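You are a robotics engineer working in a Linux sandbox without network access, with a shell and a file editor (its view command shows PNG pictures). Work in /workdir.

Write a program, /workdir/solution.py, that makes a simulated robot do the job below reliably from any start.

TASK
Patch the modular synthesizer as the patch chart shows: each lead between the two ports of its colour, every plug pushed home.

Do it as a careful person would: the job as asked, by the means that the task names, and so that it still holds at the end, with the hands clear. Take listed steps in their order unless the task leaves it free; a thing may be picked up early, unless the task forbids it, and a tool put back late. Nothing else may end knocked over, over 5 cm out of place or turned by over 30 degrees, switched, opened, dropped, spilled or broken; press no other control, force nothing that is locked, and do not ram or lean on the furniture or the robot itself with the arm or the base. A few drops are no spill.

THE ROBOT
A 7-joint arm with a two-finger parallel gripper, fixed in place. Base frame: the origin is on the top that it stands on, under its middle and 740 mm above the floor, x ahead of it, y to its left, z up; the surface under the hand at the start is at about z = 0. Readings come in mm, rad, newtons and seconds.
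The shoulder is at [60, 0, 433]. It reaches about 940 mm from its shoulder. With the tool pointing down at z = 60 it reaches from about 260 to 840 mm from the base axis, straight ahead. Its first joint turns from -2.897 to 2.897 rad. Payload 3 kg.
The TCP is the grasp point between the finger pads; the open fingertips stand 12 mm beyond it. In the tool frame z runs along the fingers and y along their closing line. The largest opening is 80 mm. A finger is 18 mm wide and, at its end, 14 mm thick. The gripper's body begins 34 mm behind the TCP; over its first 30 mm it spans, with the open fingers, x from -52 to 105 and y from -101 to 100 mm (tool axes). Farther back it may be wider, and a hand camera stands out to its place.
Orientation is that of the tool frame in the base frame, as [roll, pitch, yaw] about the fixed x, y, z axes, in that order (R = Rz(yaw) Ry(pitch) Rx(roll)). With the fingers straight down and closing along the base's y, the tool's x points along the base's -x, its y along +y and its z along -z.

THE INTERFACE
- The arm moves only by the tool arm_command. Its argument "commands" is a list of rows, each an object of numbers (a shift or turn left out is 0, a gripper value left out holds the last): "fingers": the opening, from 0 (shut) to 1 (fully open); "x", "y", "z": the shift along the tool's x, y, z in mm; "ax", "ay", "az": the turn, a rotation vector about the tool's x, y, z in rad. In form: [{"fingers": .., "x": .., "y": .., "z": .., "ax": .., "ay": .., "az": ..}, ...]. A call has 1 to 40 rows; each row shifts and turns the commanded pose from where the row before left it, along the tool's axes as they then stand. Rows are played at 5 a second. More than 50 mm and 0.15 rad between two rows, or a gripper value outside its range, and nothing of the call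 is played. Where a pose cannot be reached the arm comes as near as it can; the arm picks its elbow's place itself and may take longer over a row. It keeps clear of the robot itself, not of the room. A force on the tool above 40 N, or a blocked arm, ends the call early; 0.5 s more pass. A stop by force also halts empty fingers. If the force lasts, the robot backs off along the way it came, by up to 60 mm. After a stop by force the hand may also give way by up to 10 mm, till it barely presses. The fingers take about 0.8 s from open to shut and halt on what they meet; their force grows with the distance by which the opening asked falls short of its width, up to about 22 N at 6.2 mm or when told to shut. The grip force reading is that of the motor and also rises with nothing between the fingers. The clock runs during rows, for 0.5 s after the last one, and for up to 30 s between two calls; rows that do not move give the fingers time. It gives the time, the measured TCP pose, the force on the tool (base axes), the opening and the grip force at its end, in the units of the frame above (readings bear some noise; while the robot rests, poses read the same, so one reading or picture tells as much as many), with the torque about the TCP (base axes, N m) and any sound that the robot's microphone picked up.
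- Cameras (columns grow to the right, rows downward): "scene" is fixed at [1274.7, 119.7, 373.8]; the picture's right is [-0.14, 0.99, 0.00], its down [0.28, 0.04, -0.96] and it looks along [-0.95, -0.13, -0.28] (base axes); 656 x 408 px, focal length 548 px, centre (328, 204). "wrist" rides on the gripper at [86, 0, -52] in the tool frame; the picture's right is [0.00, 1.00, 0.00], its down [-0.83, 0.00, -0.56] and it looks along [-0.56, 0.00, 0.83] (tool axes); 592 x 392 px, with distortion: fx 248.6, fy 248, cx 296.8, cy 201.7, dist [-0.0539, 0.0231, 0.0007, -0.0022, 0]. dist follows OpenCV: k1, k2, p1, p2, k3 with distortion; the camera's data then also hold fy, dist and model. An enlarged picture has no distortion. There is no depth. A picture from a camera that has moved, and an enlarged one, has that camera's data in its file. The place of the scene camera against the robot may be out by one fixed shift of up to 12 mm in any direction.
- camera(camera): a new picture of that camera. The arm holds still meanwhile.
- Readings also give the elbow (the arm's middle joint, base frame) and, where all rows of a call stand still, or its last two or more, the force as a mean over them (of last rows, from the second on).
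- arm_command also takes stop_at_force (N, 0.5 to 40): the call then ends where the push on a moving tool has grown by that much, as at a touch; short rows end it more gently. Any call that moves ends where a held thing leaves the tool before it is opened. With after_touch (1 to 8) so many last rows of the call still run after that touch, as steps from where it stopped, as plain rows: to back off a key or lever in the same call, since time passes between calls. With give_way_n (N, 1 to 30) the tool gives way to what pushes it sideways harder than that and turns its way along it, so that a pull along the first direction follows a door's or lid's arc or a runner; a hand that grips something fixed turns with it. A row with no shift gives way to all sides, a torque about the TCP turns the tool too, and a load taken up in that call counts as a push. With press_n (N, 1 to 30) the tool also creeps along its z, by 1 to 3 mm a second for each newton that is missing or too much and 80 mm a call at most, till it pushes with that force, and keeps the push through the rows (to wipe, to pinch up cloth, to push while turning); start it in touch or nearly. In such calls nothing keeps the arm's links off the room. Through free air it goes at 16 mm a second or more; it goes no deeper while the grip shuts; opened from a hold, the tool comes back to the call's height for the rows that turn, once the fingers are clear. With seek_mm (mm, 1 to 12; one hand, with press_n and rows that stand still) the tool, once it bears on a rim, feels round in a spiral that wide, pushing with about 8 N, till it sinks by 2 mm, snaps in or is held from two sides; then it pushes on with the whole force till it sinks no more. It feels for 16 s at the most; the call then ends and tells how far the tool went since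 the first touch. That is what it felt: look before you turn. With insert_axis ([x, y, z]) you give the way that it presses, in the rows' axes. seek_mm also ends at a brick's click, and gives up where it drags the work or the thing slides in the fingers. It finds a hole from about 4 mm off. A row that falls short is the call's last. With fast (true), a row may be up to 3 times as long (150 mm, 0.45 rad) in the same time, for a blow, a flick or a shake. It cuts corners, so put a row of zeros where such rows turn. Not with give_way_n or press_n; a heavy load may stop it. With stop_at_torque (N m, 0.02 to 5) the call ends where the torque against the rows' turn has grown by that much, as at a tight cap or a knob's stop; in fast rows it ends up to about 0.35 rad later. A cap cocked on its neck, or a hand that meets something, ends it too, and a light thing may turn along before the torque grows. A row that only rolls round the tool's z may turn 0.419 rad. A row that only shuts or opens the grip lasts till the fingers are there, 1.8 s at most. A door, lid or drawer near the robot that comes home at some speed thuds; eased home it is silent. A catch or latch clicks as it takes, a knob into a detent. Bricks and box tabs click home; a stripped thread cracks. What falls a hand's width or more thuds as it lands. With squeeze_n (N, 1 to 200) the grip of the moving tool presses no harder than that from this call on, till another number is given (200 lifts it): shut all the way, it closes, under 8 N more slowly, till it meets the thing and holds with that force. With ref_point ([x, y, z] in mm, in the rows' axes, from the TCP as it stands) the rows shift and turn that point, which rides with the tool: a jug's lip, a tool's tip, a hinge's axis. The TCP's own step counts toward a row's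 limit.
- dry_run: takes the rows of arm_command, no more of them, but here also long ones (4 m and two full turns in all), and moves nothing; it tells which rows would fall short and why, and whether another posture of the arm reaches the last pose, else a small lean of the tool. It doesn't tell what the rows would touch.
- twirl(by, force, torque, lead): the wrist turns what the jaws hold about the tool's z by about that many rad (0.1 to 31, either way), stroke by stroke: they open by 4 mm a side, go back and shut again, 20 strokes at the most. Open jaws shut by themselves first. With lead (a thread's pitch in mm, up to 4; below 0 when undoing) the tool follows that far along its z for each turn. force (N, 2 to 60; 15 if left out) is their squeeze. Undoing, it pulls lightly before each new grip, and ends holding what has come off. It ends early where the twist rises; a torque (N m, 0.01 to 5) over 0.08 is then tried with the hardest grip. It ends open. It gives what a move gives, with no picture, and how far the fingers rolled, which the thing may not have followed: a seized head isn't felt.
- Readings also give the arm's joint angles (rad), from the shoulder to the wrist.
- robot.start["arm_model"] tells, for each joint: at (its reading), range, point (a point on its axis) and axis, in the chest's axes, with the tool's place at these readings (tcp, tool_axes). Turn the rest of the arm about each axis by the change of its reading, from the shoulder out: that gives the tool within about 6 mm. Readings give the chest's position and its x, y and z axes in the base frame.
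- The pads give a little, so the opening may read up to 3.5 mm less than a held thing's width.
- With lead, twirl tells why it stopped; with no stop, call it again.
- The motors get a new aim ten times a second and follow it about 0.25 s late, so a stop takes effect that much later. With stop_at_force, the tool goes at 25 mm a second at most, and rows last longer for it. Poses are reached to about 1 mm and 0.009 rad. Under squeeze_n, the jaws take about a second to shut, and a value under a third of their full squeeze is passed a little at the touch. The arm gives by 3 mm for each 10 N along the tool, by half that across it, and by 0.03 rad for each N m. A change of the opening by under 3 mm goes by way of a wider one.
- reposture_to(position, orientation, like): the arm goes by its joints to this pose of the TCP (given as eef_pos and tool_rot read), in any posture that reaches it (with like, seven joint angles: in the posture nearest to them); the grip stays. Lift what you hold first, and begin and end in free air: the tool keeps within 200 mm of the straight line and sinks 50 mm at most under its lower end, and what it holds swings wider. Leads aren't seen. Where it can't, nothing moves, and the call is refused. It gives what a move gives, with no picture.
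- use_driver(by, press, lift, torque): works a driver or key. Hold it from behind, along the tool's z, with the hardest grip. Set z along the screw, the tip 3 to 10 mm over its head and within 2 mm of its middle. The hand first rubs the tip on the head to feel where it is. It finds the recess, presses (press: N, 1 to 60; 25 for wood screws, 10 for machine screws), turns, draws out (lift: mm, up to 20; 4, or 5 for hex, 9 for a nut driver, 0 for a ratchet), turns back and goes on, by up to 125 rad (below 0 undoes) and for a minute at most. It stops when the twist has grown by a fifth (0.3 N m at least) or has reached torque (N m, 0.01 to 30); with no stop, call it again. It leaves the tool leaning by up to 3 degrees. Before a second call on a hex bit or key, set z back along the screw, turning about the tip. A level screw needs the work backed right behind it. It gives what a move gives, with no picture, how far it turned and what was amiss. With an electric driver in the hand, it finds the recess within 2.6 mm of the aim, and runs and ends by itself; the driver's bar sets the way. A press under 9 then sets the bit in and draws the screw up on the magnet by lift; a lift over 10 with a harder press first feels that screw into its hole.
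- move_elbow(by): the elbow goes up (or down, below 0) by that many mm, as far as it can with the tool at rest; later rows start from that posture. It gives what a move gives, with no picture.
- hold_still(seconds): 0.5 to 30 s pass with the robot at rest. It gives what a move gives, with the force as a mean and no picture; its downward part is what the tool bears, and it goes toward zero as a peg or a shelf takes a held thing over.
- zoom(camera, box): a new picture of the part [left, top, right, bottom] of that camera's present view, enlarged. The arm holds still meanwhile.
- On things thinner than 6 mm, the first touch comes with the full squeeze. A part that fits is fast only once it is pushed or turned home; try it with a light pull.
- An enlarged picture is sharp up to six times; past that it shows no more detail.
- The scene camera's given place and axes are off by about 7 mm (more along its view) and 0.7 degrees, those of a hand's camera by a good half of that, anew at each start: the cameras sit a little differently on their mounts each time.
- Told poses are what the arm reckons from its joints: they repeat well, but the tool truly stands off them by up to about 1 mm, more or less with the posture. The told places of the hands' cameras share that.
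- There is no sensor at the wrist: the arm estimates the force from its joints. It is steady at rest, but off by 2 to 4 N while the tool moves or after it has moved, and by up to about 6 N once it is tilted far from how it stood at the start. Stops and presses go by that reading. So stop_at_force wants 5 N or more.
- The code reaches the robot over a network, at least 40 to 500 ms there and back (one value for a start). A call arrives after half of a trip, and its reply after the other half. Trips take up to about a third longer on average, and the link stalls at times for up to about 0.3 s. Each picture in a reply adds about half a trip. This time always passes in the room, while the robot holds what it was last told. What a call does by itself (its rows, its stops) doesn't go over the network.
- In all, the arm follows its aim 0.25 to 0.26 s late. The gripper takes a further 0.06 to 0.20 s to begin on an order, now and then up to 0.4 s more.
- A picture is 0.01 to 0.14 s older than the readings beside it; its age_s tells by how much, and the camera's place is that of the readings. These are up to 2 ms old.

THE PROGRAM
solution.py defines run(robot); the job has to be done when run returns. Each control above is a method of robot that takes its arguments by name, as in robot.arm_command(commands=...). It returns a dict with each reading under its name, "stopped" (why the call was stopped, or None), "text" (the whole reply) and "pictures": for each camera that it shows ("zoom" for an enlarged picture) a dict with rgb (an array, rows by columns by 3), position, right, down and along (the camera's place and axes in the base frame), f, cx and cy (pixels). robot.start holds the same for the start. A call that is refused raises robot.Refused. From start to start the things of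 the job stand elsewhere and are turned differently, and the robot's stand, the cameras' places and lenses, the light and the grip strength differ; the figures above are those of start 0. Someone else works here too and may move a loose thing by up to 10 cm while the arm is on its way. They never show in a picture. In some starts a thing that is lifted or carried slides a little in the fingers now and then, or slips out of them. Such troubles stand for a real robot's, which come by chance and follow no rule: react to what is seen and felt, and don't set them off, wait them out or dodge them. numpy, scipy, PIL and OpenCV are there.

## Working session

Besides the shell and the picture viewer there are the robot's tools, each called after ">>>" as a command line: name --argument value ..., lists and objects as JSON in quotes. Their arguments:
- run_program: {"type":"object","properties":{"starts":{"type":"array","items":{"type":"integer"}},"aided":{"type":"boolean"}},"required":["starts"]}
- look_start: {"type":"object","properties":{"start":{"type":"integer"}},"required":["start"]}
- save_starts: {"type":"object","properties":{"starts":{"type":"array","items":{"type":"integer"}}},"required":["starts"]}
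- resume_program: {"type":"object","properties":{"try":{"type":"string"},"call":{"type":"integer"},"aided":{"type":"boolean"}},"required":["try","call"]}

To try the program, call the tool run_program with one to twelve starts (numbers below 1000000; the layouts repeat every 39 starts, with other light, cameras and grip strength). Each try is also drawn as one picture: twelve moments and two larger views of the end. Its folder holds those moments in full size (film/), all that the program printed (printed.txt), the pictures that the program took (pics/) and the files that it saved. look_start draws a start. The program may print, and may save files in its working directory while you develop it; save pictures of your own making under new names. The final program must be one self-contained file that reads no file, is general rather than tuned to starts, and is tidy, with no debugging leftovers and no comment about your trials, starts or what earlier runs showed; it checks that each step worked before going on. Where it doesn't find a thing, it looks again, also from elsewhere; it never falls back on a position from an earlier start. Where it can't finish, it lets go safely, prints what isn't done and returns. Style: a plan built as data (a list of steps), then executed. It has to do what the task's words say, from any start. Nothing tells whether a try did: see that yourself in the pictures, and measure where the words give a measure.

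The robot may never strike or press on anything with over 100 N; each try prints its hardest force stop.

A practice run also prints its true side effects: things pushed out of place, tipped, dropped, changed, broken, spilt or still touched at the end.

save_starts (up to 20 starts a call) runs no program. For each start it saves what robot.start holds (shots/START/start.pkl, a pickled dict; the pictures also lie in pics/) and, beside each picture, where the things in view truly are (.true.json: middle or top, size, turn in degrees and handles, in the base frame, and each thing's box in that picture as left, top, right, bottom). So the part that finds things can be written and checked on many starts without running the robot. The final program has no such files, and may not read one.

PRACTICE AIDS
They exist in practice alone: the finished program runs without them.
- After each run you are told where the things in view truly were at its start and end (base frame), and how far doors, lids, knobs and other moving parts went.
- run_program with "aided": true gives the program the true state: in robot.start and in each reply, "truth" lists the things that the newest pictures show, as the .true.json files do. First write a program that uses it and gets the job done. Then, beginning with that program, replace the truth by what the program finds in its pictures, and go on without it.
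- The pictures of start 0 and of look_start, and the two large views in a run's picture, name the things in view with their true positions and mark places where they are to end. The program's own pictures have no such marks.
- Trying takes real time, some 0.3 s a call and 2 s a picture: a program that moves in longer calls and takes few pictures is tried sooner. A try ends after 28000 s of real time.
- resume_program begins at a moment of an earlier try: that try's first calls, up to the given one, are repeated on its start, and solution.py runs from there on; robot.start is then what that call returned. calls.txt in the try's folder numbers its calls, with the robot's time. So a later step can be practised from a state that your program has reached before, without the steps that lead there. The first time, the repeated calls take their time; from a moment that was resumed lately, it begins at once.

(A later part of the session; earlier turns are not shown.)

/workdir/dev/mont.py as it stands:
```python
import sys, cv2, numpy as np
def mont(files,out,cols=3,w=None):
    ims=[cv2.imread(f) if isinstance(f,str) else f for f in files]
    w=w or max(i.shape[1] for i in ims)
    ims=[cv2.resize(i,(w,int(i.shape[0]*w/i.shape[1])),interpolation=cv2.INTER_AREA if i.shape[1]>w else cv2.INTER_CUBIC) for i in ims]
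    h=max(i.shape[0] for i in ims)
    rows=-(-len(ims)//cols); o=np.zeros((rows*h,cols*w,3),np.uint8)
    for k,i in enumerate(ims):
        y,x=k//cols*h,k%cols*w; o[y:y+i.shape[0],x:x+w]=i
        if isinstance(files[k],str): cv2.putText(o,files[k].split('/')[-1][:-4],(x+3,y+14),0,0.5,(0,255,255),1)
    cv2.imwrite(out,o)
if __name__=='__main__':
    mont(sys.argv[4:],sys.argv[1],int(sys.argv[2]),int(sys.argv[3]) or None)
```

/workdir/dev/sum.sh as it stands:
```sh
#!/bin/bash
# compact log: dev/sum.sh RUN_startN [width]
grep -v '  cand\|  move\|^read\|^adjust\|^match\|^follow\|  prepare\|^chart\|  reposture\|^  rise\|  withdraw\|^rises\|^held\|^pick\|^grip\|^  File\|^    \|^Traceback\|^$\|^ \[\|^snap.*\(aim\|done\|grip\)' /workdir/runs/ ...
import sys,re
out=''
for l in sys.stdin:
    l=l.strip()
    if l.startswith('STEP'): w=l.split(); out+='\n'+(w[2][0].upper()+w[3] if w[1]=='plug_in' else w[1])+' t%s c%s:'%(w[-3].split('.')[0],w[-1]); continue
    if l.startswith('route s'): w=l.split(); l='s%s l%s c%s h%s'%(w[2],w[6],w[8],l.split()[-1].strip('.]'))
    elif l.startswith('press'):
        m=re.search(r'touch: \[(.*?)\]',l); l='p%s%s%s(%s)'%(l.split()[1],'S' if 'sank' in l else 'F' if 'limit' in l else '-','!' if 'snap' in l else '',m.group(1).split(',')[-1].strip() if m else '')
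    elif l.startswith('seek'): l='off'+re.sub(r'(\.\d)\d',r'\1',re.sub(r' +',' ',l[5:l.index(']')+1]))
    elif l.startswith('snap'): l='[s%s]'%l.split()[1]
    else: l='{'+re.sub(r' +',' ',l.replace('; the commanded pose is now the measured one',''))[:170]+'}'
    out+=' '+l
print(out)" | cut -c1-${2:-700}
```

>>> run_program --starts '[82,87,88,128,97,126,127,40]'

```text
start 82: the program ran to its end; ended at 1165 s after 527 calls; force stops 0; side effects: none; picture: runs/031_start82/film.png
truly, at the start (base frame, mm): red patch lead middle [547.0, -68.0, 14.0]; red plug middle [527.0, 13.0, 17.0], turned -1.0 degrees; red plug middle [571.0, 12.0, 17.0], turned -1.0 degrees; yellow patch lead middle [283.0, -62.0, 14.0]; yellow plug middle [263.0, 19.0, 17.0], turned -1.0 degrees; yellow plug middle [307.0, 18.0, 17.0], turned -1.0 degrees; green patch lead middle [635.0, -70.0, 14.0]; green plug middle [615.0, 11.0, 17.0], turned -1.0 degrees; green plug middle [659.0, 10.0, 17.0], turned -1.0 degrees; blue patch lead middle [371.0, -64.0, 14.0]; blue plug middle [351.0, 17.0, 17.0], turned -1.0 degrees; blue plug middle [395.0, 16.0, 17.0], turned -1.0 degrees; orange patch lead middle [723.0, -71.0, 14.0]; orange plug middle [703.0, 10.0, 17.0], turned -1.0 degrees; orange plug middle [747.0, 9.0, 17.0], turned -1.0 degrees; purple patch lead middle [459.0, -66.0, 14.0]
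truly, at the end (base frame, mm): red patch lead middle [420.0, 73.0, 145.0]; red plug middle [453.0, 67.0, 68.0], turned 13.0 degrees; red plug middle [398.0, 71.0, 68.0], turned 139.0 degrees; yellow patch lead middle [494.0, 84.0, 95.0]; yellow plug middle [563.0, 60.0, 68.0], turned -38.0 degrees; yellow plug middle [456.0, 105.0, 68.0], turned 22.0 degrees; green patch lead middle [437.0, 62.0, 77.0]; green plug middle [401.0, 108.0, 68.0], turned 28.0 degrees; green plug middle [508.0, 64.0, 68.0], turned -70.0 degrees; blue patch lead middle [566.0, 97.0, 139.0]; blue plug middle [618.0, 57.0, 68.0], turned -158.0 degrees; blue plug middle [510.0, 101.0, 69.0], turned 28.0 degrees; orange patch lead middle [647.0, 65.0, 146.0]; orange plug middle [620.0, 94.0, 68.0], turned 31.0 degrees; orange plug middle [673.0, 53.0, 68.0], turned 18.0 degrees; purple patch lead middle [634.0, 86.0, 101.0]
plug_in: the yellow plug slipped out of the fingers
plug_in: the red plug didn't find its jack
All the leads are patched.

start 87: the program ran to its end; ended at 493 s after 239 calls; force stops 0; side effects: none; picture: runs/031_start87/film.png
truly, at the start (base frame, mm): red patch lead middle [561.0, -165.0, 14.0]; red plug middle [538.0, -84.0, 17.0], turned 1.0 degrees; red plug middle [582.0, -84.0, 17.0], turned 1.0 degrees; yellow patch lead middle [297.0, -168.0, 14.0]; yellow plug middle [274.0, -88.0, 17.0], turned 1.0 degrees; yellow plug middle [318.0, -87.0, 17.0], turned 1.0 degrees; green patch lead middle [649.0, -164.0, 14.0]; green plug middle [626.0, -83.0, 17.0], turned 1.0 degrees; green plug middle [670.0, -83.0, 17.0], turned 1.0 degrees; blue patch lead middle [385.0, -167.0, 14.0]; blue plug middle [362.0, -87.0, 17.0], turned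 1.0 degrees; blue plug middle [406.0, -86.0, 17.0], turned 1.0 degrees; orange patch lead middle [737.0, -162.0, 14.0]; orange plug middle [714.0, -82.0, 17.0], turned 1.0 degrees; orange plug middle [758.0, -82.0, 17.0], turned 1.0 degrees; purple patch lead middle [473.0, -166.0, 14.0]
truly, at the end (base frame, mm): red patch lead middle [561.0, -165.0, 14.0]; red plug middle [538.0, -84.0, 17.0], turned 1.0 degrees; red plug middle [582.0, -84.0, 17.0], turned 1.0 degrees; yellow patch lead middle [297.0, -168.0, 14.0]; yellow plug middle [274.0, -88.0, 17.0], turned 1.0 degrees; yellow plug middle [318.0, -87.0, 17.0], turned 1.0 degrees; green patch lead middle [649.0, -164.0, 14.0]; green plug middle [624.0, -84.0, 17.0], turned 1.0 degrees; green plug middle [670.0, -83.0, 17.0], turned 1.0 degrees; blue patch lead middle [385.0, -167.0, 14.0]; blue plug middle [362.0, -87.0, 17.0], turned 1.0 degrees; blue plug middle [406.0, -86.0, 17.0], turned 1.0 degrees; orange patch lead middle [601.0, -42.0, 75.0]; orange plug middle [597.0, 21.0, 68.0], turned -40.0 degrees; orange plug middle [549.0, -51.0, 18.0], turned -84.0 degrees; purple patch lead middle [596.0, 52.0, 104.0]
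plug_in: no orange plug lay where it could be taken
plug_in: no orange plug lay where it could be taken
plug_in: no orange plug lay where it could be taken
plug_in: no orange plug lay where it could be taken
plug_in: no orange plug lay where it could be taken
plug_in: no orange plug lay where it could be taken

start 88: the program ran to its end; ended at 668 s after 335 calls; force stops 4, the hardest at 40 N; side effects: none; picture: runs/031_start88/film.png
truly, at the start (base frame, mm): red patch lead middle [544.0, -55.0, 14.0]; red plug middle [522.0, 26.0, 17.0], turned 0.0 degrees; red plug middle [566.0, 26.0, 17.0], turned 0.0 degrees; yellow patch lead middle [280.0, -54.0, 14.0]; yellow plug middle [258.0, 26.0, 17.0], turned 0.0 degrees; yellow plug middle [302.0, 26.0, 17.0], turned 0.0 degrees; green patch lead middle [632.0, -55.0, 14.0]; green plug middle [610.0, 26.0, 17.0], turned 0.0 degrees; green plug middle [654.0, 26.0, 17.0], turned 0.0 degrees; blue patch lead middle [368.0, -55.0, 14.0]; blue plug middle [346.0, 26.0, 17.0], turned 0.0 degrees; blue plug middle [390.0, 26.0, 17.0], turned 0.0 degrees; orange patch lead middle [720.0, -55.0, 14.0]; orange plug middle [698.0, 26.0, 17.0], turned 0.0 degrees; orange plug middle [742.0, 25.0, 17.0], turned 0.0 degrees; purple patch lead middle [456.0, -55.0, 14.0]
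truly, at the end (base frame, mm): red patch lead middle [544.0, -55.0, 14.0]; red plug middle [522.0, 26.0, 17.0], turned 0.0 degrees; red plug middle [566.0, 26.0, 17.0], turned 0.0 degrees; yellow patch lead middle [319.0, -41.0, 31.0]; yellow plug middle [254.0, -4.0, 17.0], turned 51.0 degrees; yellow plug middle [293.0, 26.0, 19.0], turned 58.0 degrees; green patch lead middle [632.0, -55.0, 14.0]; green plug middle [611.0, 26.0, 17.0], turned -1.0 degrees; green plug middle [654.0, 26.0, 17.0], turned 0.0 degrees; blue patch lead middle [422.0, 220.0, 108.0]; blue plug middle [504.0, 172.0, 69.0], turned 169.0 degrees; blue plug middle [395.0, 210.0, 64.0], turned 49.0 degrees; orange patch lead middle [534.0, 191.0, 144.0]; orange plug middle [504.0, 210.0, 64.0], turned 38.0 degrees; orange plug middle [559.0, 172.0, 68.0], turned 10.0 degrees; purple patch lead middle [518.0, 211.0, 103.0]
plug_in: the orange plug went in without a snap
plug_in: the yellow plug didn't find its jack
plug_in: the synthesizer doesn't show where it stood
plug_in: the synthesizer doesn't show where it stood
plug_in: the synthesizer doesn't show where it stood
plug_in: the synthesizer doesn't show where it stood
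plug_in: the synthesizer doesn't show where it stood

start 128: the program ran to its end; ended at 1049 s after 411 calls; force stops 0; side effects: none; picture: runs/031_start128/film.png
truly, at the start (base frame, mm): red patch lead middle [552.0, -68.0, 14.0]; red plug middle [531.0, 14.0, 17.0], turned 0.0 degrees; red plug middle [575.0, 13.0, 17.0], turned 0.0 degrees; yellow patch lead middle [289.0, -66.0, 14.0]; yellow plug middle [267.0, 15.0, 17.0], turned 0.0 degrees; yellow plug middle [311.0, 15.0, 17.0], turned 0.0 degrees; green patch lead middle [640.0, -68.0, 14.0]; green plug middle [619.0, 13.0, 17.0], turned 0.0 degrees; green plug middle [663.0, 13.0, 17.0], turned 0.0 degrees; blue patch lead middle [376.0, -66.0, 14.0]; blue plug middle [355.0, 15.0, 17.0], turned 0.0 degrees; blue plug middle [399.0, 14.0, 17.0], turned 0.0 degrees; orange patch lead middle [729.0, -68.0, 14.0]; orange plug middle [707.0, 13.0, 17.0], turned 0.0 degrees; orange plug middle [751.0, 13.0, 17.0], turned 0.0 degrees; purple patch lead middle [465.0, -67.0, 14.0]
truly, at the end (base frame, mm): red patch lead middle [390.0, 83.0, 146.0]; red plug middle [427.0, 80.0, 68.0], turned -3.0 degrees; red plug middle [372.0, 80.0, 68.0], turned 152.0 degrees; yellow patch lead middle [498.0, 129.0, 118.0]; yellow plug middle [537.0, 80.0, 68.0], turned 112.0 degrees; yellow plug middle [427.0, 118.0, 68.0], turned 29.0 degrees; green patch lead middle [412.0, 78.0, 86.0]; green plug middle [372.0, 118.0, 68.0], turned -5.0 degrees; green plug middle [482.0, 80.0, 68.0], turned 166.0 degrees; blue patch lead middle [527.0, 110.0, 99.0]; blue plug middle [592.0, 79.0, 68.0], turned -22.0 degrees; blue plug middle [482.0, 118.0, 68.0], turned 3.0 degrees; orange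 patch lead middle [628.0, 98.0, 147.0]; orange plug middle [647.0, 79.0, 68.0], turned 163.0 degrees; orange plug middle [592.0, 117.0, 68.0], turned 45.0 degrees; purple patch lead middle [609.0, 106.0, 85.0]
plug_in: the orange plug isn't where it was seen
All the leads are patched.

start 97: the program ran to its end; ended at 871 s after 394 calls; force stops 0; side effects: none; picture: runs/031_start97/film.png
truly, at the start (base frame, mm): red patch lead middle [546.0, -69.0, 14.0]; red plug middle [525.0, 13.0, 17.0], turned -1.0 degrees; red plug middle [569.0, 12.0, 17.0], turned -1.0 degrees; yellow patch lead middle [282.0, -65.0, 14.0]; yellow plug middle [261.0, 16.0, 17.0], turned -1.0 degrees; yellow plug middle [305.0, 16.0, 17.0], turned -1.0 degrees; green patch lead middle [634.0, -70.0, 14.0]; green plug middle [613.0, 11.0, 17.0], turned -1.0 degrees; green plug middle [657.0, 11.0, 17.0], turned -1.0 degrees; blue patch lead middle [370.0, -66.0, 14.0]; blue plug middle [349.0, 15.0, 17.0], turned -1.0 degrees; blue plug middle [393.0, 14.0, 17.0], turned -1.0 degrees; orange patch lead middle [722.0, -71.0, 14.0]; orange plug middle [701.0, 10.0, 17.0], turned -1.0 degrees; orange plug middle [745.0, 9.0, 17.0], turned -1.0 degrees; purple patch lead middle [458.0, -67.0, 14.0]
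truly, at the end (base frame, mm): red patch lead middle [404.0, 91.0, 140.0]; red plug middle [367.0, 81.0, 68.0], turned -157.0 degrees; red plug middle [422.0, 80.0, 68.0], turned 119.0 degrees; yellow patch lead middle [484.0, 101.0, 141.0]; yellow plug middle [532.0, 79.0, 68.0], turned 132.0 degrees; yellow plug middle [423.0, 118.0, 68.0], turned 23.0 degrees; green patch lead middle [414.0, 90.0, 122.0]; green plug middle [477.0, 80.0, 68.0], turned -4.0 degrees; green plug middle [368.0, 119.0, 68.0], turned -2.0 degrees; blue patch lead middle [537.0, 99.0, 141.0]; blue plug middle [587.0, 78.0, 68.0], turned 65.0 degrees; blue plug middle [478.0, 118.0, 68.0], turned 13.0 degrees; orange patch lead middle [613.0, 88.0, 146.0]; orange plug middle [587.0, 116.0, 68.0], turned 22.0 degrees; orange plug middle [642.0, 77.0, 68.0], turned 13.0 degrees; purple patch lead middle [599.0, 120.0, 103.0]
All the leads are patched.

start 126: the program ran to its end; ended at 633 s after 289 calls; force stops 0; side effects: none; picture: runs/031_start126/film.png
truly, at the start (base frame, mm): red patch lead middle [561.0, -165.0, 14.0]; red plug middle [538.0, -84.0, 17.0], turned 1.0 degrees; red plug middle [582.0, -84.0, 17.0], turned 1.0 degrees; yellow patch lead middle [297.0, -168.0, 14.0]; yellow plug middle [274.0, -88.0, 17.0], turned 1.0 degrees; yellow plug middle [318.0, -87.0, 17.0], turned 1.0 degrees; green patch lead middle [649.0, -164.0, 14.0]; green plug middle [626.0, -83.0, 17.0], turned 1.0 degrees; green plug middle [670.0, -83.0, 17.0], turned 1.0 degrees; blue patch lead middle [385.0, -167.0, 14.0]; blue plug middle [362.0, -87.0, 17.0], turned 1.0 degrees; blue plug middle [406.0, -86.0, 17.0], turned 1.0 degrees; orange patch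 lead middle [737.0, -162.0, 14.0]; orange plug middle [714.0, -82.0, 17.0], turned 1.0 degrees; orange plug middle [758.0, -82.0, 17.0], turned 1.0 degrees; purple patch lead middle [473.0, -166.0, 14.0]
truly, at the end (base frame, mm): red patch lead middle [561.0, -165.0, 14.0]; red plug middle [538.0, -84.0, 16.0], turned 1.0 degrees; red plug middle [582.0, -84.0, 17.0], turned 1.0 degrees; yellow patch lead middle [297.0, -168.0, 14.0]; yellow plug middle [274.0, -88.0, 17.0], turned 1.0 degrees; yellow plug middle [318.0, -87.0, 17.0], turned 1.0 degrees; green patch lead middle [649.0, -164.0, 14.0]; green plug middle [626.0, -83.0, 16.0], turned 1.0 degrees; green plug middle [670.0, -83.0, 16.0], turned 1.0 degrees; blue patch lead middle [469.0, -42.0, 67.0]; blue plug middle [373.0, -50.0, 18.0], turned 91.0 degrees; blue plug middle [487.0, 19.0, 68.0], turned -18.0 degrees; orange patch lead middle [600.0, -28.0, 110.0]; orange plug middle [597.0, 21.0, 69.0], turned -42.0 degrees; orange plug middle [653.0, -17.0, 68.0], turned -17.0 degrees; purple patch lead middle [606.0, 22.0, 93.0]
plug_in: no blue plug lay where it could be taken
plug_in: no blue plug lay where it could be taken
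plug_in: no blue plug lay where it could be taken
plug_in: no blue plug lay where it could be taken
plug_in: no blue plug lay where it could be taken
plug_in: no blue plug lay where it could be taken

start 127: the program ran to its end; ended at 1313 s after 650 calls; force stops 1, the hardest at 40 N; side effects: wj blue lead a on the floor; wj blue lead b on the floor; wj synth case was pushed out of place; picture: runs/031_start127/film.png
truly, at the start (base frame, mm): red patch lead middle [544.0, -55.0, 14.0]; red plug middle [522.0, 26.0, 17.0], turned 0.0 degrees; red plug middle [566.0, 26.0, 17.0], turned 0.0 degrees; yellow patch lead middle [280.0, -54.0, 14.0]; yellow plug middle [258.0, 26.0, 17.0], turned 0.0 degrees; yellow plug middle [302.0, 26.0, 17.0], turned 0.0 degrees; green patch lead middle [632.0, -55.0, 14.0]; green plug middle [610.0, 26.0, 17.0], turned 0.0 degrees; green plug middle [654.0, 26.0, 17.0], turned 0.0 degrees; blue patch lead middle [368.0, -55.0, 14.0]; blue plug middle [346.0, 26.0, 17.0], turned 0.0 degrees; blue plug middle [390.0, 26.0, 17.0], turned 0.0 degrees; orange patch lead middle [720.0, -55.0, 14.0]; orange plug middle [698.0, 26.0, 17.0], turned 0.0 degrees; orange plug middle [742.0, 25.0, 17.0], turned 0.0 degrees; purple patch lead middle [456.0, -55.0, 14.0]
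truly, at the end (base frame, mm): red patch lead middle [497.0, -106.0, 11.0]; red plug middle [577.0, -128.0, 6.0], turned 105.0 degrees; red plug middle [561.0, -106.0, 19.0], turned 54.0 degrees; yellow patch lead middle [479.0, -122.0, 54.0]; yellow plug middle [519.0, -126.0, 5.0], turned -103.0 degrees; yellow plug middle [471.0, -64.0, 69.0], turned 51.0 degrees; green patch lead middle [478.0, -101.0, 83.0]; green plug middle [425.0, -94.0, 68.0], turned 50.0 degrees; green plug middle [538.0, -66.0, 69.0], turned 18.0 degrees; orange patch lead middle [648.0, 3.0, 139.0]; orange plug middle [609.0, 27.0, 68.0], turned 74.0 degrees; orange plug middle [676.0, 25.0, 68.0], turned 35.0 degrees; purple patch lead middle [622.0, 33.0, 109.0]; purple plug middle [563.0, -4.0, 68.0], turned 164.0 degrees; purple plug middle [655.0, 57.0, 68.0], turned 75.0 degrees; modular synthesizer middle [539.0, -17.0, 40.0], turned 33.0 degrees
plug_in: a move was stopped (stopped in row 18: the force on the tool passed its limit at 40 N (the readings are from after the stop); the commanded pose is now the measured one)
plug_in: a plug has come out again
plug_in: no blue plug lay where it could be taken
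plug_in: no blue plug lay where it could be taken
plug_in: the fingers missed the blue plug's barrel
plug_in: a plug has come out again
plug_in: no blue plug lay where it could be taken
plug_in: no blue plug lay where it could be taken
plug_in: the fingers missed the blue plug's barrel
plug_in: no blue plug lay where it could be taken
plug_in: no blue plug lay where it could be taken

start 40: the program ran to its end; ended at 1239 s after 543 calls; force stops 0; side effects: none; picture: runs/031_start40/film.png
truly, at the start (base frame, mm): red patch lead middle [377.0, -281.0, 14.0]; red plug middle [332.0, -352.0, 17.0], turned 133.0 degrees; red plug middle [302.0, -320.0, 17.0], turned 133.0 degrees; yellow patch lead middle [556.0, -475.0, 14.0]; yellow plug middle [512.0, -546.0, 17.0], turned 133.0 degrees; yellow plug middle [482.0, -513.0, 17.0], turned 133.0 degrees; green patch lead middle [317.0, -217.0, 14.0]; green plug middle [273.0, -287.0, 17.0], turned 133.0 degrees; green plug middle [243.0, -255.0, 17.0], turned 133.0 degrees; blue patch lead middle [496.0, -410.0, 14.0]; blue plug middle [452.0, -481.0, 17.0], turned 133.0 degrees; blue plug middle [422.0, -449.0, 17.0], turned 133.0 degrees; orange patch lead middle [257.0, -152.0, 14.0]; orange plug middle [213.0, -223.0, 17.0], turned 133.0 degrees; orange plug middle [183.0, -191.0, 17.0], turned 133.0 degrees; purple patch lead middle [436.0, -346.0, 14.0]
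truly, at the end (base frame, mm): red patch lead middle [378.0, -485.0, 142.0]; red plug middle [354.0, -476.0, 68.0], turned 168.0 degrees; red plug middle [391.0, -516.0, 68.0], turned 130.0 degrees; yellow patch lead middle [283.0, -451.0, 129.0]; yellow plug middle [280.0, -394.0, 68.0], turned -60.0 degrees; yellow plug middle [326.0, -501.0, 68.0], turned 159.0 degrees; green patch lead middle [328.0, -507.0, 119.0]; green plug middle [363.0, -542.0, 69.0], turned -92.0 degrees; green plug middle [317.0, -435.0, 68.0], turned -69.0 degrees; blue patch lead middle [259.0, -404.0, 142.0]; blue plug middle [243.0, -354.0, 68.0], turned -106.0 degrees; blue plug middle [289.0, -460.0, 68.0], turned 175.0 degrees; orange patch lead middle [217.0, -340.0, 146.0]; orange plug middle [215.0, -379.0, 68.0], turned 157.0 degrees; orange plug middle [206.0, -313.0, 68.0], turned 137.0 degrees; purple patch lead middle [188.0, -395.0, 97.0]
plug_in: the green plug has slid too far in the fingers
plug_in: no green plug lay where it could be taken
plug_in: the fingers missed the green plug's barrel
plug_in: the fingers missed the green plug's barrel
plug_in: no green plug lay where it could be taken
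All the leads are patched.
```

```bash
cd /workdir; for s in 87 126 88; do echo "== $s"; dev/sum.sh 031_start$s 800 | head -12; done; echo == 127;  dev/sum.sh 031_start127 1000 | head -19
```

```text
== 87

survey t0 c0:
P5B t25 c23: s43 l-50 c4.9 h28 p11S!(-6.0) off[-0.0 0.7 -0.3]
P3B t97 c53: s48 l-180 c1.8 h28 p11S!(-4.5) off[-0.2 -1.3 0.6]
O4B t154 c78: s40 l-40 c20.6 h73 p11S(-8.5) p18S!(-5.3) off[-0.3 0.4 -0.8]
O5F t241 c109: {route none 0 0} {shift orange [ 69.74 -46.89 85.18] [ 71.45 -49.28 15.58] swing -0.5} {pinch 2.9} {SETBACK no orange plug lay where it could be taken} [s7]
O5F t286 c130: {route none 0 0} {shift orange [-126.31 -0.97 113.16] [ 54.98 -151.1 -14.86] swing 1.4} {pinch 0.0} {SETBACK no orange plug lay where it could be taken} [s8]
O5F t331 c156: {route none 0 0} {SETBACK no orange plug lay where it could be taken} [s9]
O5F t352 c168: {route none 0 0} {shift orange [ 71.67 -41. 48.07] [ 74.3 -31.71 20.84] swing -0.2} {pinch 3.0} {SETBACK no orange plug lay where it could be taken} [s10]
O5F t390 c187: {route none 0 0} {shift orange [ 82.78 -63.51 48.93] [ 71.29 -50.32 15.27] swing -0.6} {pinch 3.0} {SETBACK no orange plug lay where it could be taken} [s11]
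O5F t444 c214: {route none 0 0} {shift orange [ 73.96 -28.34 37.5 ] [ 76.03 -20.97 24.05] swing -0.2} {pinch 2.9} {SETBACK no orange plug lay where it could be taken} [s12] {RuntimeError: dev limit} {real time 882.676}
== 126

survey t0 c0:
P5B t27 c23: s43 l-50 c5.0 h28 p11S!(-5.7) off[ 0.7 0.4 -0.0]
P3B t99 c53: s54 l-180 c6.6 h28 p11S!(-5.7) off[0.0 0.3 0.2]
O4B t157 c78: s40 l-40 c19.4 h73 p11S!(-6.2) off[-1.5 -1.5 -0.1]
O5F t234 c108: s54 l150 c6.8 h28 p11S!(-6.0) off[-0.2 0.1 0.0]
B2B t293 c136: s40 l-40 c21.4 h73 p11S(-5.4) p18-(-3.2) off[-0.1 0.3 1.2] {stands [2.77 3.97 0.97] [ 0.16 0.16 -0.97]} p22S!(-2.3)
B4F t397 c173: {route none 0 0} {shift blue [-31.25 -54.25 80.59] [-23.62 -52.94 14.49] swing 0.3} {pinch 2.9} {SETBACK no blue plug lay where it could be taken} [s11]
B4F t444 c194: {route none 0 0} {shift blue [-23.34 -48.63 33.19] [-24.35 -39.49 18.51] swing -0.1} {pinch 2.9} {SETBACK no blue plug lay where it could be taken} [s12]
B4F t482 c213: {route none 0 0} {shift blue [-21.72 -55.41 27.95] [-23.97 -46.47 16.42] swing 0.1} {pinch 3.2} {SETBACK no blue plug lay where it could be taken} [s13]
B4F t520 c232: {route none 0 0} {shift blue [-17.8 -48.34 27.37] [-24.04 -45.18 16.81] swing -0.0} {pinch 3.2} {SETBACK no blue plug lay where it could be taken} [s14]
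B4F t556 c251: {route none 0 0} {shift blue [-18.43 -43.93 27.07] [-24.27 -40.87 18.1 ] swing -0.1} {pinch 3.2} {SETBACK no blue plug lay where it could be taken} [s15]
== 88

survey t0 c0:
P5B t27 c23: s43 l40 c3.7 h28 p11S!(-12.4) off[ 1.8 -0.8 0.6]
P3B t96 c55: s54 l160 c1.3 h28 p11S!(-5.6) off[ 0.4 -0.3 -0.1 ]
O4B t153 c84: s43 l40 c6.6 h28 p11S(-7.1) p18-(-1.6) off[ 1.2 -0.9 4.6] {stands [ 1.21 -0.88 4.89] [-0.02 0.02 -1. ]} p22-(-1.9) {SETBACK the orange plug went in without a snap} [s6] {STOP stopped in row 2: the force on the tool changed by as much as was asked; the commanded pos [569.8 143.6 88.8] left [-14. 18.71 136.2 ] [1.7, -2.0, 4.5]} [s7] {STOP stopped in row 2: the force on the tool changed by as much as was asked; the commanded pos [574.5 141.4 85.9] left [ 1.1 -2.9 39.2] [1.7, 0.2, 5.1]} {STOP stopped in row 4: the force on the tool changed by as much as was asked; the commanded pos [555. 161.7 126.2] left [ 0.18 3.91 98.8 ] [0.2, -4.3, -3.4]} [s8] {STOP stopped in row 4: the force on the tool changed by as much as was asked; the commanded pos [572.2 156.6 110.7] left [12.08 10.59
O4B t269 c128: {push_home slant 36 lean 135 2.714 0.0} p22S!(-2.4)
O5F t306 c148: s54 l150 c6.5 h28 p11S!(-5.3) off[ 0.1 0.3 -0.5]
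B2B t358 c173: {MOVED [0.32 1.91 0. ] 0.086} s40 l30 c10.6 h28 p11S!(-13.6) off[ 0.8 -3.1 0.6 ]
B4F t428 c201: s54 l150 c2.0 h28 p11S!(-13.1) off[-0.6 -1.7 -0.4]
Y1B t485 c228: s40 l20 c8.0 h28 p11S(-7.8) p18F(-2.8) off[ 7.7 -7.1 -10.2] {stands [ 7.9 -7.5 -10.55] [ 0.04 0.12 -0.99]} p11F(-6.5) off[-0.6 -4.3 -8.7] {stands [-0.67 -4.47 -8.66] [ 0.01 0.09 -1. ]} p11F() off[ 1.7 -4.1 -2.6] {stands [ 1.7 -4.18 -2.69] [-0. 0.01 -1. ]} p11F(-7.2) off[-4.6 -3.8 -8.8] {stands [-4.62 -3.85 -8.89] [-0.01 0.07 -1. ]} {TROUBLE the yellow plug didn't find its jack} [s21] {SETBACK the yellow plug didn't find its jack} [s22]
Y1B t621 c285: {SETBACK the synthesizer doesn't show where it stood} [s23]
Y1B t631 c295: {SETBACK the synthesizer doesn't show where it stood} [s24]
== 127

survey t0 c0:
P5B t28 c24: s43 l40 c3.8 h28 p11S!(-5.8) off[-0.1 -1.1 1.0]
P3B t93 c54: s54 l160 c1.6 h28 p11S!(-5.5) off[-0.3 0.9 1.0]
O4B t147 c83: s43 l40 c6.6 h28 p11S(-5.7) p18-(-2.5) off[-0.6 -0.7 3.1] {stands [-0.1 -1.37 3.92] [-0.01 -0.02 -1. ]} p22S!(-3.7) {STOP stopped in row 2: the force on the tool changed by as much as was asked; the commanded pos [569.9 146.7 86.7] left [-13.25 16.83 138.3 ] [1.6, 1.2, 1.7]} [s6]
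O5F t234 c121: s54 l160 c9.1 h28 p11S!(-13.3) off[-1.0 -1.0 1. ]
B2B t288 c149: s54 l40 c13.8 h28 p11S!(-5.3) off[ 0.1 -0.2 1.7]
B4F t361 c177: s48 l160 c2.8 h28 p11S!(-5.8) off[-0.1 0.7 0.8]
Y1B t418 c206: s43 l20 c7.1 h28 p11S!(-5.8) off[0.1 0.1 0.6]
Y3F t485 c234: s-84 l-180 c3.7 h28 p11S!(-12.6) off[-0.5 -0.2 0.9 ]
G0B t547 c263: s48 l20 c6.7 h28 p11S!(-5.8) off[ 0.2 -0.4 0.9]
G2F t626 c295: s48 l170 c6.1 h28 p11S(-7.3) p18S!(-8.1) off[-0.7 -0.5 -2.4]
R1F t686 c322: s40 l0 c15.1 h28 p11S(-5.8) p18S(-9.7) off[13.4 -3.4 1.3] {stands [13.74 -6.78 1.42] [ 0.12 0.03 -0.99]} p11S(-12.6) p18-(-0.2) off[11.1 -2.8 0.9] {stands [11.19 -3.06 0.44] [ 0.08 0.11 -0.99]} p11S(-8.0) p18-(-4.8) off[ 6.8 -5.5 -3.2] {stands [ 6.82 -5.09 -3.69] [ 0.06 0.11 -0.99]} {TROUBLE the red plug has slid too far in the fingers} [s25] {HEARD ['heard: pop, pop, thud']} {STOP stopped in row 18: the force on the tool passed its limit at 40 N (the readings are from a [522.2 16.9 72. ] left [ 0.75 0.57 -40.86] [2.1, -0.8, 1.9]} {SETBACK a move was stopped (stopped in row 18: the force on the tool passed its limit at 40 N (the readings are from after the stop))} [s26]
R1F t841 c379: {MOVED [ 74.76 -39.06 0. ] 12.471} {UNFILLED yellow Port(column=3, row=0) inf} {UNFILLED blue Port(column=4, row=0) inf} {SETBACK a plug has come out again} [s27]
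B4F t863 c391: {route none 0 0} {shift blue [11.88 38.57 89.28] [-23.83 -49.13 15.63] swing -0.8} {pinch 2.8} {SETBACK no blue plug lay where it could be taken} [s28]
B4F t914 c416: {route none 0 0} {shift blue [-24.15 -63.08 71.3 ] [-23.21 -60.61 12.19] swing 0.4} {pinch 3.1} {SETBACK no blue plug lay where it could be taken} [s29]
B4F t951 c433: s36 l0 c24.4 h28 {SETBACK the fingers missed the blue plug's barrel} [s30] {STOP stopped in row 10: the force on the tool changed by as much as was asked; the commanded po [522.9 -76.7 168. ] left [ 1.39 -0.59 57. ] [1.2, 3.2, -4.2]} [s31] {STOP stopped in row 5: the force on the tool changed by as much as was asked; the commanded pos [526.2 -66. 184.8] left [ 1.21 -0.65 5.76] [1.4, 2.7, -2.6]} {STOP stopped in row 1: the force on the tool changed by as much as was asked; the commanded pos [525.7 -69.5 187.6] left [-23.81 -55.85 73.93] [0.0, 0.7, -0.1]} [s32] {STOP stopped in row 2: the force on the tool changed by as much as was asked; the commanded pos [ 505.4 -119.1 200.1] left [-20.02 -48.67 61.72] [2.1, 2.3, -1.8]} [s33] {STOP stopped in row 2: the force on the tool changed by as much as was asked; the commanded pos [ 530.6 -123.9 212.5] left [-21.41 -52.15 65.73] [1.7, 3.4, -2.4]} [s34] {STOP stopped in row 2: the force on the tool changed by as much as was asked; 
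B4F t1010 c466: {MOVED [-47.59 -98.23 0. ] 20.933} {UNFILLED blue Port(column=2, row=1) inf} {SETBACK a plug has come out again} [s36]
B2B t1059 c502: {route none 0 0} {SETBACK no blue plug lay where it could be taken} [s37]
```

```bash
cd /workdir && for s in 82 128 97 40; do echo "== $s"; dev/sum.sh 031_start$s 640 | sed 's/ off\[[^]]*\]//g; s/stopped in row [0-9]*: the force on the tool changed by as much as was asked; the commanded pos//g'; done
```

```text
== 82

survey t0 c0:
P5B t26 c23: s43 l40 c3.8 h28 p11S!(-5.8)
P3B t93 c55: s54 l160 c1.2 h28 p11S(-8.8) p18S!(-4.3)
O4B t155 c85: s43 l40 c7.3 h28 p11S(-7.8) p18S!(-4.6)
O5F t228 c114: s54 l-170 c4.3 h28 p11S!(-5.9)
B2B t278 c139: s40 l30 c11.1 h28 p11S!(-4.7)
B4F t357 c173: s54 l160 c1.6 h28 p11S!(-4.8)
Y1B t413 c200: s40 l20 c10.3 h28 p11S!(-5.7)
Y3F t487 c228: s-72 l-180 c3.3 h28 p11-(-4.5) {TROUBLE the yellow plug slipped out of the fingers} [s16] {SETBACK the yellow plug slipped out of the fingers} [s17]
Y3F t544 c256: s54 l-170 c7.8 h28 p11S!(-6.7)
G0B t604 c283: s43 l30 c7.4 h28 p11S!(-5.8)
G2F t682 c315: s54 l-170 c4.5 h10 p11S!(-6.1)
R1F t745 c340: s40 l0 c19.6 h28 p11S(-7.1) p18S(-13.5) {stands [10.11 -7.71 -4.82] [ 0.13 0.15 -0.98]} p11S(-13.4) p18-(-1.5) {stands [ 7.42 -5.93 -2.33] [ 0.06 0.11 -0.99]} p11S(-10.8) p18S(-5.8) {stands [11.07 -7.82 -7.48] [ 0.11 0.18 -0.98]} p11S(-5.1) p18S(-16.6) {stands [12.4 -6.42 -7.3 ] [ 0.09 0.18 -0.98]} {TROUBLE the red plug didn't find its jack} [s28] {HEARD ['heard: pop, thud']} {SETBACK the red plug didn't find its jack} [s29]
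R1F t904 c403: {MOVED [ 30.38 -16.71 0. ] -2.522} s-45 l80 c12.8 h28 p11S!(-4.9)
R0F t984 c433: s-84 l-180 c6.6 h28 p11S(-10.9) p18S!(-1.4)
inspect t1052 c463: {UNFILLED blue Port(column=4, row=0) inf}
B4F t1065 c477: s48 l170 c4.2 h28 p11S(-2.6) p18S!(-3.8)
inspect t1147 c513: {real time 2269.287}
== 128

survey t0 c0:
P5B t35 c24: s43 l30 c3.8 h28 p11S!(-5.4)
P3B t108 c54: s54 l160 c1.2 h28 p11S!(-5.7)
O4B t169 c83: s43 l30 c5.2 h28 p11S(-7.8) p18S!(-2.1)
O5F t245 c112: s54 l160 c3.6 h10 {SETBACK the orange plug isn't where it was seen} [s7]
O5F t286 c127: s48 l-160 c6.2 h10 p11S!(-6.2)
B2B t362 c152: s43 l0 c5.7 h28 p11S!(-6.1)
B4F t440 c182: s54 l170 c4.2 h28 p11S!(-5.7)
Y1B t504 c209: s48 l20 c5.6 h28 {refused [-0.75 -0.14 0.79 2.42 0. 1.7 -0.73] [-1.57 0.43 1.71 2.32 -0.37 1.76 -1.88] it found no way there; nothing moved} {refused [-1.16 0.04 1.29 2.16 -0.2 2.1 -1.56] [-1.77 0.65 1.99 2.25 -0.4 1.91 -2.31] it found no way there; nothing moved} p11S!(-13.1)
Y3F t587 c243: s-84 l-180 c5.6 h28 p11S!(-5.9)
G0B t663 c272: s48 l0 c5.3 h28 p11S!(-5.8)
G2F t748 c304: s40 l-180 c6.7 h28 p11S!(-5.7)
R1F t836 c331: s40 l0 c16.8 h28 p11S(-4.4) p18S(-6.4) {stands [0.05 2.66 0.67] [-0.02 0.03 -1. ]} p22S!(-2.4) {STOP  [426.9 119.3 109.4] left [ 0.77 38.18 115.6 ] [2.7, 1.0, -0.4]} [s23]
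R0F t951 c370: s54 l-180 c6.7 h28 p11S!(-6.3)
inspect t1027 c397: {real time 1970.453}
== 97

survey t0 c0:
P5B t29 c23: s43 l40 c3.7 h28 p11S!(-5.9)
P3B t99 c55: s54 l160 c1.3 h28 p11S!(-6.1)
O4B t156 c84: s43 l30 c5.6 h28 p11S(-8.5) p18S!(-4.1) {STOP  [572.2 141.6 97.8] left [ -4.58 11.91 127.2 ] [-1.1, -2.5, -0.4]} [s6] {STOP  [580.9 129.3 84.6] left [ 0.15 -2.97 40.5 ] [-3.0, -2.3, 3.4]} {STOP  [568.5 151.3 112.8] left [ -1.14 5.68 112.2 ] [-1.5, -2.3, -0.6]} [s7] {STOP stopped in row 3: the force on the tool changed by as much as was
O5F t235 c119: s54 l-170 c4.6 h28 p11S(-7.8) p18S!(-3.9)
B2B t295 c145: s43 l10 c9.7 h28 p11S!(-5.8)
B4F t368 c175: s-84 l-180 c3.9 h28 p11S!(-5.9)
Y1B t428 c202: s48 l20 c6.5 h28 p11S!(-6.3)
Y3F t495 c230: s54 l150 c1.6 h28 p11S!(-5.4)
G0B t554 c259: s48 l0 c6.4 h28 p11S!(-5.9)
G2F t634 c291: s-84 l-180 c6.5 h28 p11S(-3.0) p18-(-0.8) {stands [0.49 0.51 6.67] [-0.02 -0.07 -1. ]} p22S!(-5.5)
R1F t723 c323: s43 l120 c16.1 h28 p11S!(-4.6)
R0F t793 c353: s54 l-180 c2.4 h28 p11S!(-5.6)
inspect t854 c380: {real time 1594.823}
== 40

survey t0 c0:
P5B t25 c23: s43 l30 c2.5 h28 p11S!(-14.6)
P3B t91 c55: s54 l-180 c20.0 h28 p11S!(-5.9)
O4B t151 c82: s43 l30 c9.2 h28 p11S(-9.8) p18S!(-3.1)
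O5F t214 c111: s-84 l-180 c7.4 h28 p11S!(-5.7)
B2B t268 c136: s43 l30 c2.7 h28 p11S(-9.9) p18S!(-3.7)
B4F t326 c165: s54 l150 c3.0 h28 p11S!(-4.2)
Y1B t387 c192: s43 l20 c3.3 h28 p11S!(-6.1)
Y3F t446 c220: s43 l170 c3.0 h28 p11S(-8.9) p18S!(-4.5)
G0B t520 c248: s43 l0 c3.7 h28 p11-(-3.5) {stands [ 3.87 -4.96 9.69] [-0. -0. -1.]} p11-(-1.5) {stands [ 3.92 16.92 23.12] [-0.61 -0.57 -0.55]} p11-(-4.3) {stands [-2.61 -0.57 6.4 ] [ 0. -0.01 -1. ]} {TROUBLE the green plug has slid too far in the fingers} [s20] {SETBACK the green plug has slid too far in the fingers} [s21]
G0B t665 c307: {route none 0 0} {shift green [ 64.52 -132.03 5.5 ] [ 57.38 -185. -25. ] swing 0.0} {pinch 2.8} {SETBACK no green plug lay where it could be taken} [s22]
G0B t719 c328: s43 l20 c6.0 h28 {SETBACK the fingers missed the green plug's barrel} [s23]
G0B t778 c350: s48 l0 c10.2 h28 {SETBACK the fingers missed the green plug's barrel} [s24]
G0B t838 c372: {route none 0 0} {shift green [ 66.11 -168.45 -33. ] [ 38.13 -185. -25. ] swing 0.0} {STOP  [ 363.8 -262.9 27.1] left [-1.37 0.03 -4.92] [1.1, -0.5, 3.0]} {pinch 4.2} {SETBACK no green plug lay where it could be taken} [s25]
G0B t896 c393: s36 l50 c17.7 h28 p11S!(-6.0)
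G2F t972 c423: s-72 l-180 c3.9 h28 p11S!(-5.5)
R0F t1034 c450: s40 l0 c9.6 h28 p11-(-8.9) {stands [-0.84 -1.11 0.56] [-0.01 0.03 -1. ]} p11S(-5.6) p18-(-1.8) {stands [-1.29 -0.65 0.3 ] [-0.02 0.04 -1. ]} p22S!(-2.4) {STOP  [ 350.4 -558.5 135.3] left [ -9.8 -10.44 89.7 ] [3.3, -0.7, -2.1]} [s32] {STOP  [ 362.1 -546.2 148.4] left [-0.46 -0.58 12.89] [1.9, -1.6, -3.8]} {STOP  [ 
R1F t1171 c504: {MOVED [-0.36 1.67 0. ] -0.377} s-62 l-170 c4.8 h28 p11S!(-6.2)
inspect t1225 c529: {real time 2472.078}
```

```bash
cd /workdir && ls runs/031_start88/s*.png | sed 's/.*\///' | tr '\n' ' '; python3 dev/mont.py /tmp/m.png 3 640 runs/031_start88/s16*.png runs/031_start88/s17*.png runs/031_start88/s18*.png runs/031_start88/s20*.png runs/031_start88/s21*.png runs/031_start88/s22*.png runs/031_start87/s06*.png runs/031_start87/s07*.png runs/031_start126/s10*.png; awk '/STEP plug_in yellow 1B 485/{f=1} f' runs/031_start88/log.txt | grep -v '  cand\|^read\|^adjust\|^follow\|rise' | cut -c1-230 | sed -n '8,40p'
```

```text
s01_aim.png s02_done.png s03_aim.png s04_done.png s05_aim.png s06_setback.png s07_snag.png s08_snag.png s09_snag.png s10_done.png s11_aim.png s12_done.png s13_aim.png s14_done.png s15_aim.png s16_done.png s17_aim.png s18_aim.png s19_aim.png s20_aim.png s21_setback.png s22_setback.png s23_setback.png s24_setback.png s25_setback.png s26_setback.png s27_setback.png route slant 40 skew -0 lean 20 cost 8.0 grip 2.4 n 208 via [  41. -169.   74.] [  7. -29.  28.]
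  prepare 1.997 [2.13 2.13 2.25] 17
  move [300.  19. 350.] 6 miss 0.7 F 3 [-0.28 -0.35  0.04  2.69  0.39  1.58  0.35] dq 0.01
  move [301. -10.  90.] 6 miss 0.7 F 5 [-0.45  0.46  0.03  2.75  1.19  0.82 -0.07] dq 0.04
pick yellow [-199.12  -75.19  -40.55] [-0.01  1.   -0.01] refit [ 0.24 -0.04  0.28] [1.   0.96 1.   1.  ] held [ 4.15  0.   22.38]
  move [300.   7.  52.] 2 miss 0.6 F 4 [-0.45  0.62  0.08  2.68  1.31  0.78 -0.18] dq 0.00
  move [300.  19.  26.] 6 miss 0.9 F 3 [-0.44  0.72  0.1   2.62  1.37  0.75 -0.23] dq 0.01
grip 9.7 [0.26 0.69 0.54]
  move [300.  19. 350.] 12 miss 1.5 F 5 [-0.3  -0.35  0.06  2.69  0.39  1.59  0.35] dq 0.01
  prepare inf [2.44  inf  inf] 1
  reposture [-1.14  0.27  1.12  2.11 -0.15  1.62 -2.96] [ 0.03 -0.02 -0.03  0.    0.01 -0.   -0.01] None [0.86 0.16 0.2 ]
  move [467. -28. 223.] 7 miss 1.2 F 3 [-0.88  0.5   1.    2.26 -0.75  1.4  -3.22] dq 0.01
  move [413. 144. 114.] 18 miss 5.6 F 15 [-0.4   0.73  0.93  2.47 -1.48  1.28 -3.29] dq 0.02
  move [413. 144. 114.] 1 miss 0.8 F 16 [-0.41  0.74  0.95  2.48 -1.49  1.28 -3.31] dq 0.02
held [-0.42  0.43  0.94] 1.862 0.566
  move [414. 142.  96.] 2 miss 2.3 F 10 [-0.36  0.79  0.89  2.45 -1.54  1.29 -3.28] dq 0.01
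  move [414. 142.  91.] 1 miss 1.0 F 7 [-0.36  0.8   0.88  2.45 -1.55  1.29 -3.27] dq 0.01
snap 17 aim
press 11 4.5 stopped in row 3: it sank and bears again, or is held from two sides; the commanded pose is now the measured one ['the tool went since the first touch: [6.2, -5.7, -7.8]'] 9.9 [2.4, -0.6, -0.6]
press 18 1 stopped in row 3: the force on the tool passed its limit at 40 N (the readings are from after the stop); the commanded pose is now the measured one ['the tool went since the first touch: [0.8, -4.2, -2.8]'] 9.9 [1.1, -3
seek [  7.71  -7.12 -10.29] False bias [ 1.24 -0.76  0.  ]
held [-0.2  -0.31  1.2 ] 0.859 0.406
stands [  7.9   -7.5  -10.55] [ 0.04  0.12 -0.99]
  move [420. 133.  99.] 3 miss 1.3 F 2 [-0.44  0.7   0.87  2.52 -1.66  1.1  -3.25] dq 0.01
held [-0.52  0.22  0.92] 0.43 0.531
  move [414. 142.  96.] 3 miss 0.8 F 3 [-0.34  0.75  0.86  2.45 -1.51  1.25 -3.28] dq 0.00
  move [414. 142.  91.] 1 miss 0.8 F 2 [-0.32  0.77  0.84  2.44 -1.52  1.25 -3.26] dq 0.01
snap 18 aim
press 11 4.5 stopped in row 3: the force on the tool passed its limit at 40 N (the readings are from after the stop); the commanded pose is now the measured one ['the tool went since the first touch: [-1.3, -4.9, -6.5]'] 9.9 [1.6,
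seek [-0.69 -4.38 -8.75] False bias [ 1.24 -0.76  0.  ]
held [-0.62 -0.4   0.86] 1.719 0.38
stands [-0.67 -4.47 -8.66] [ 0.01  0.09 -1.  ]
  move [413. 137.  98.] 3 miss 1.1 F 2 [-0.38  0.7   0.85  2.5  -1.55  1.14 -3.26] dq 0.01
```

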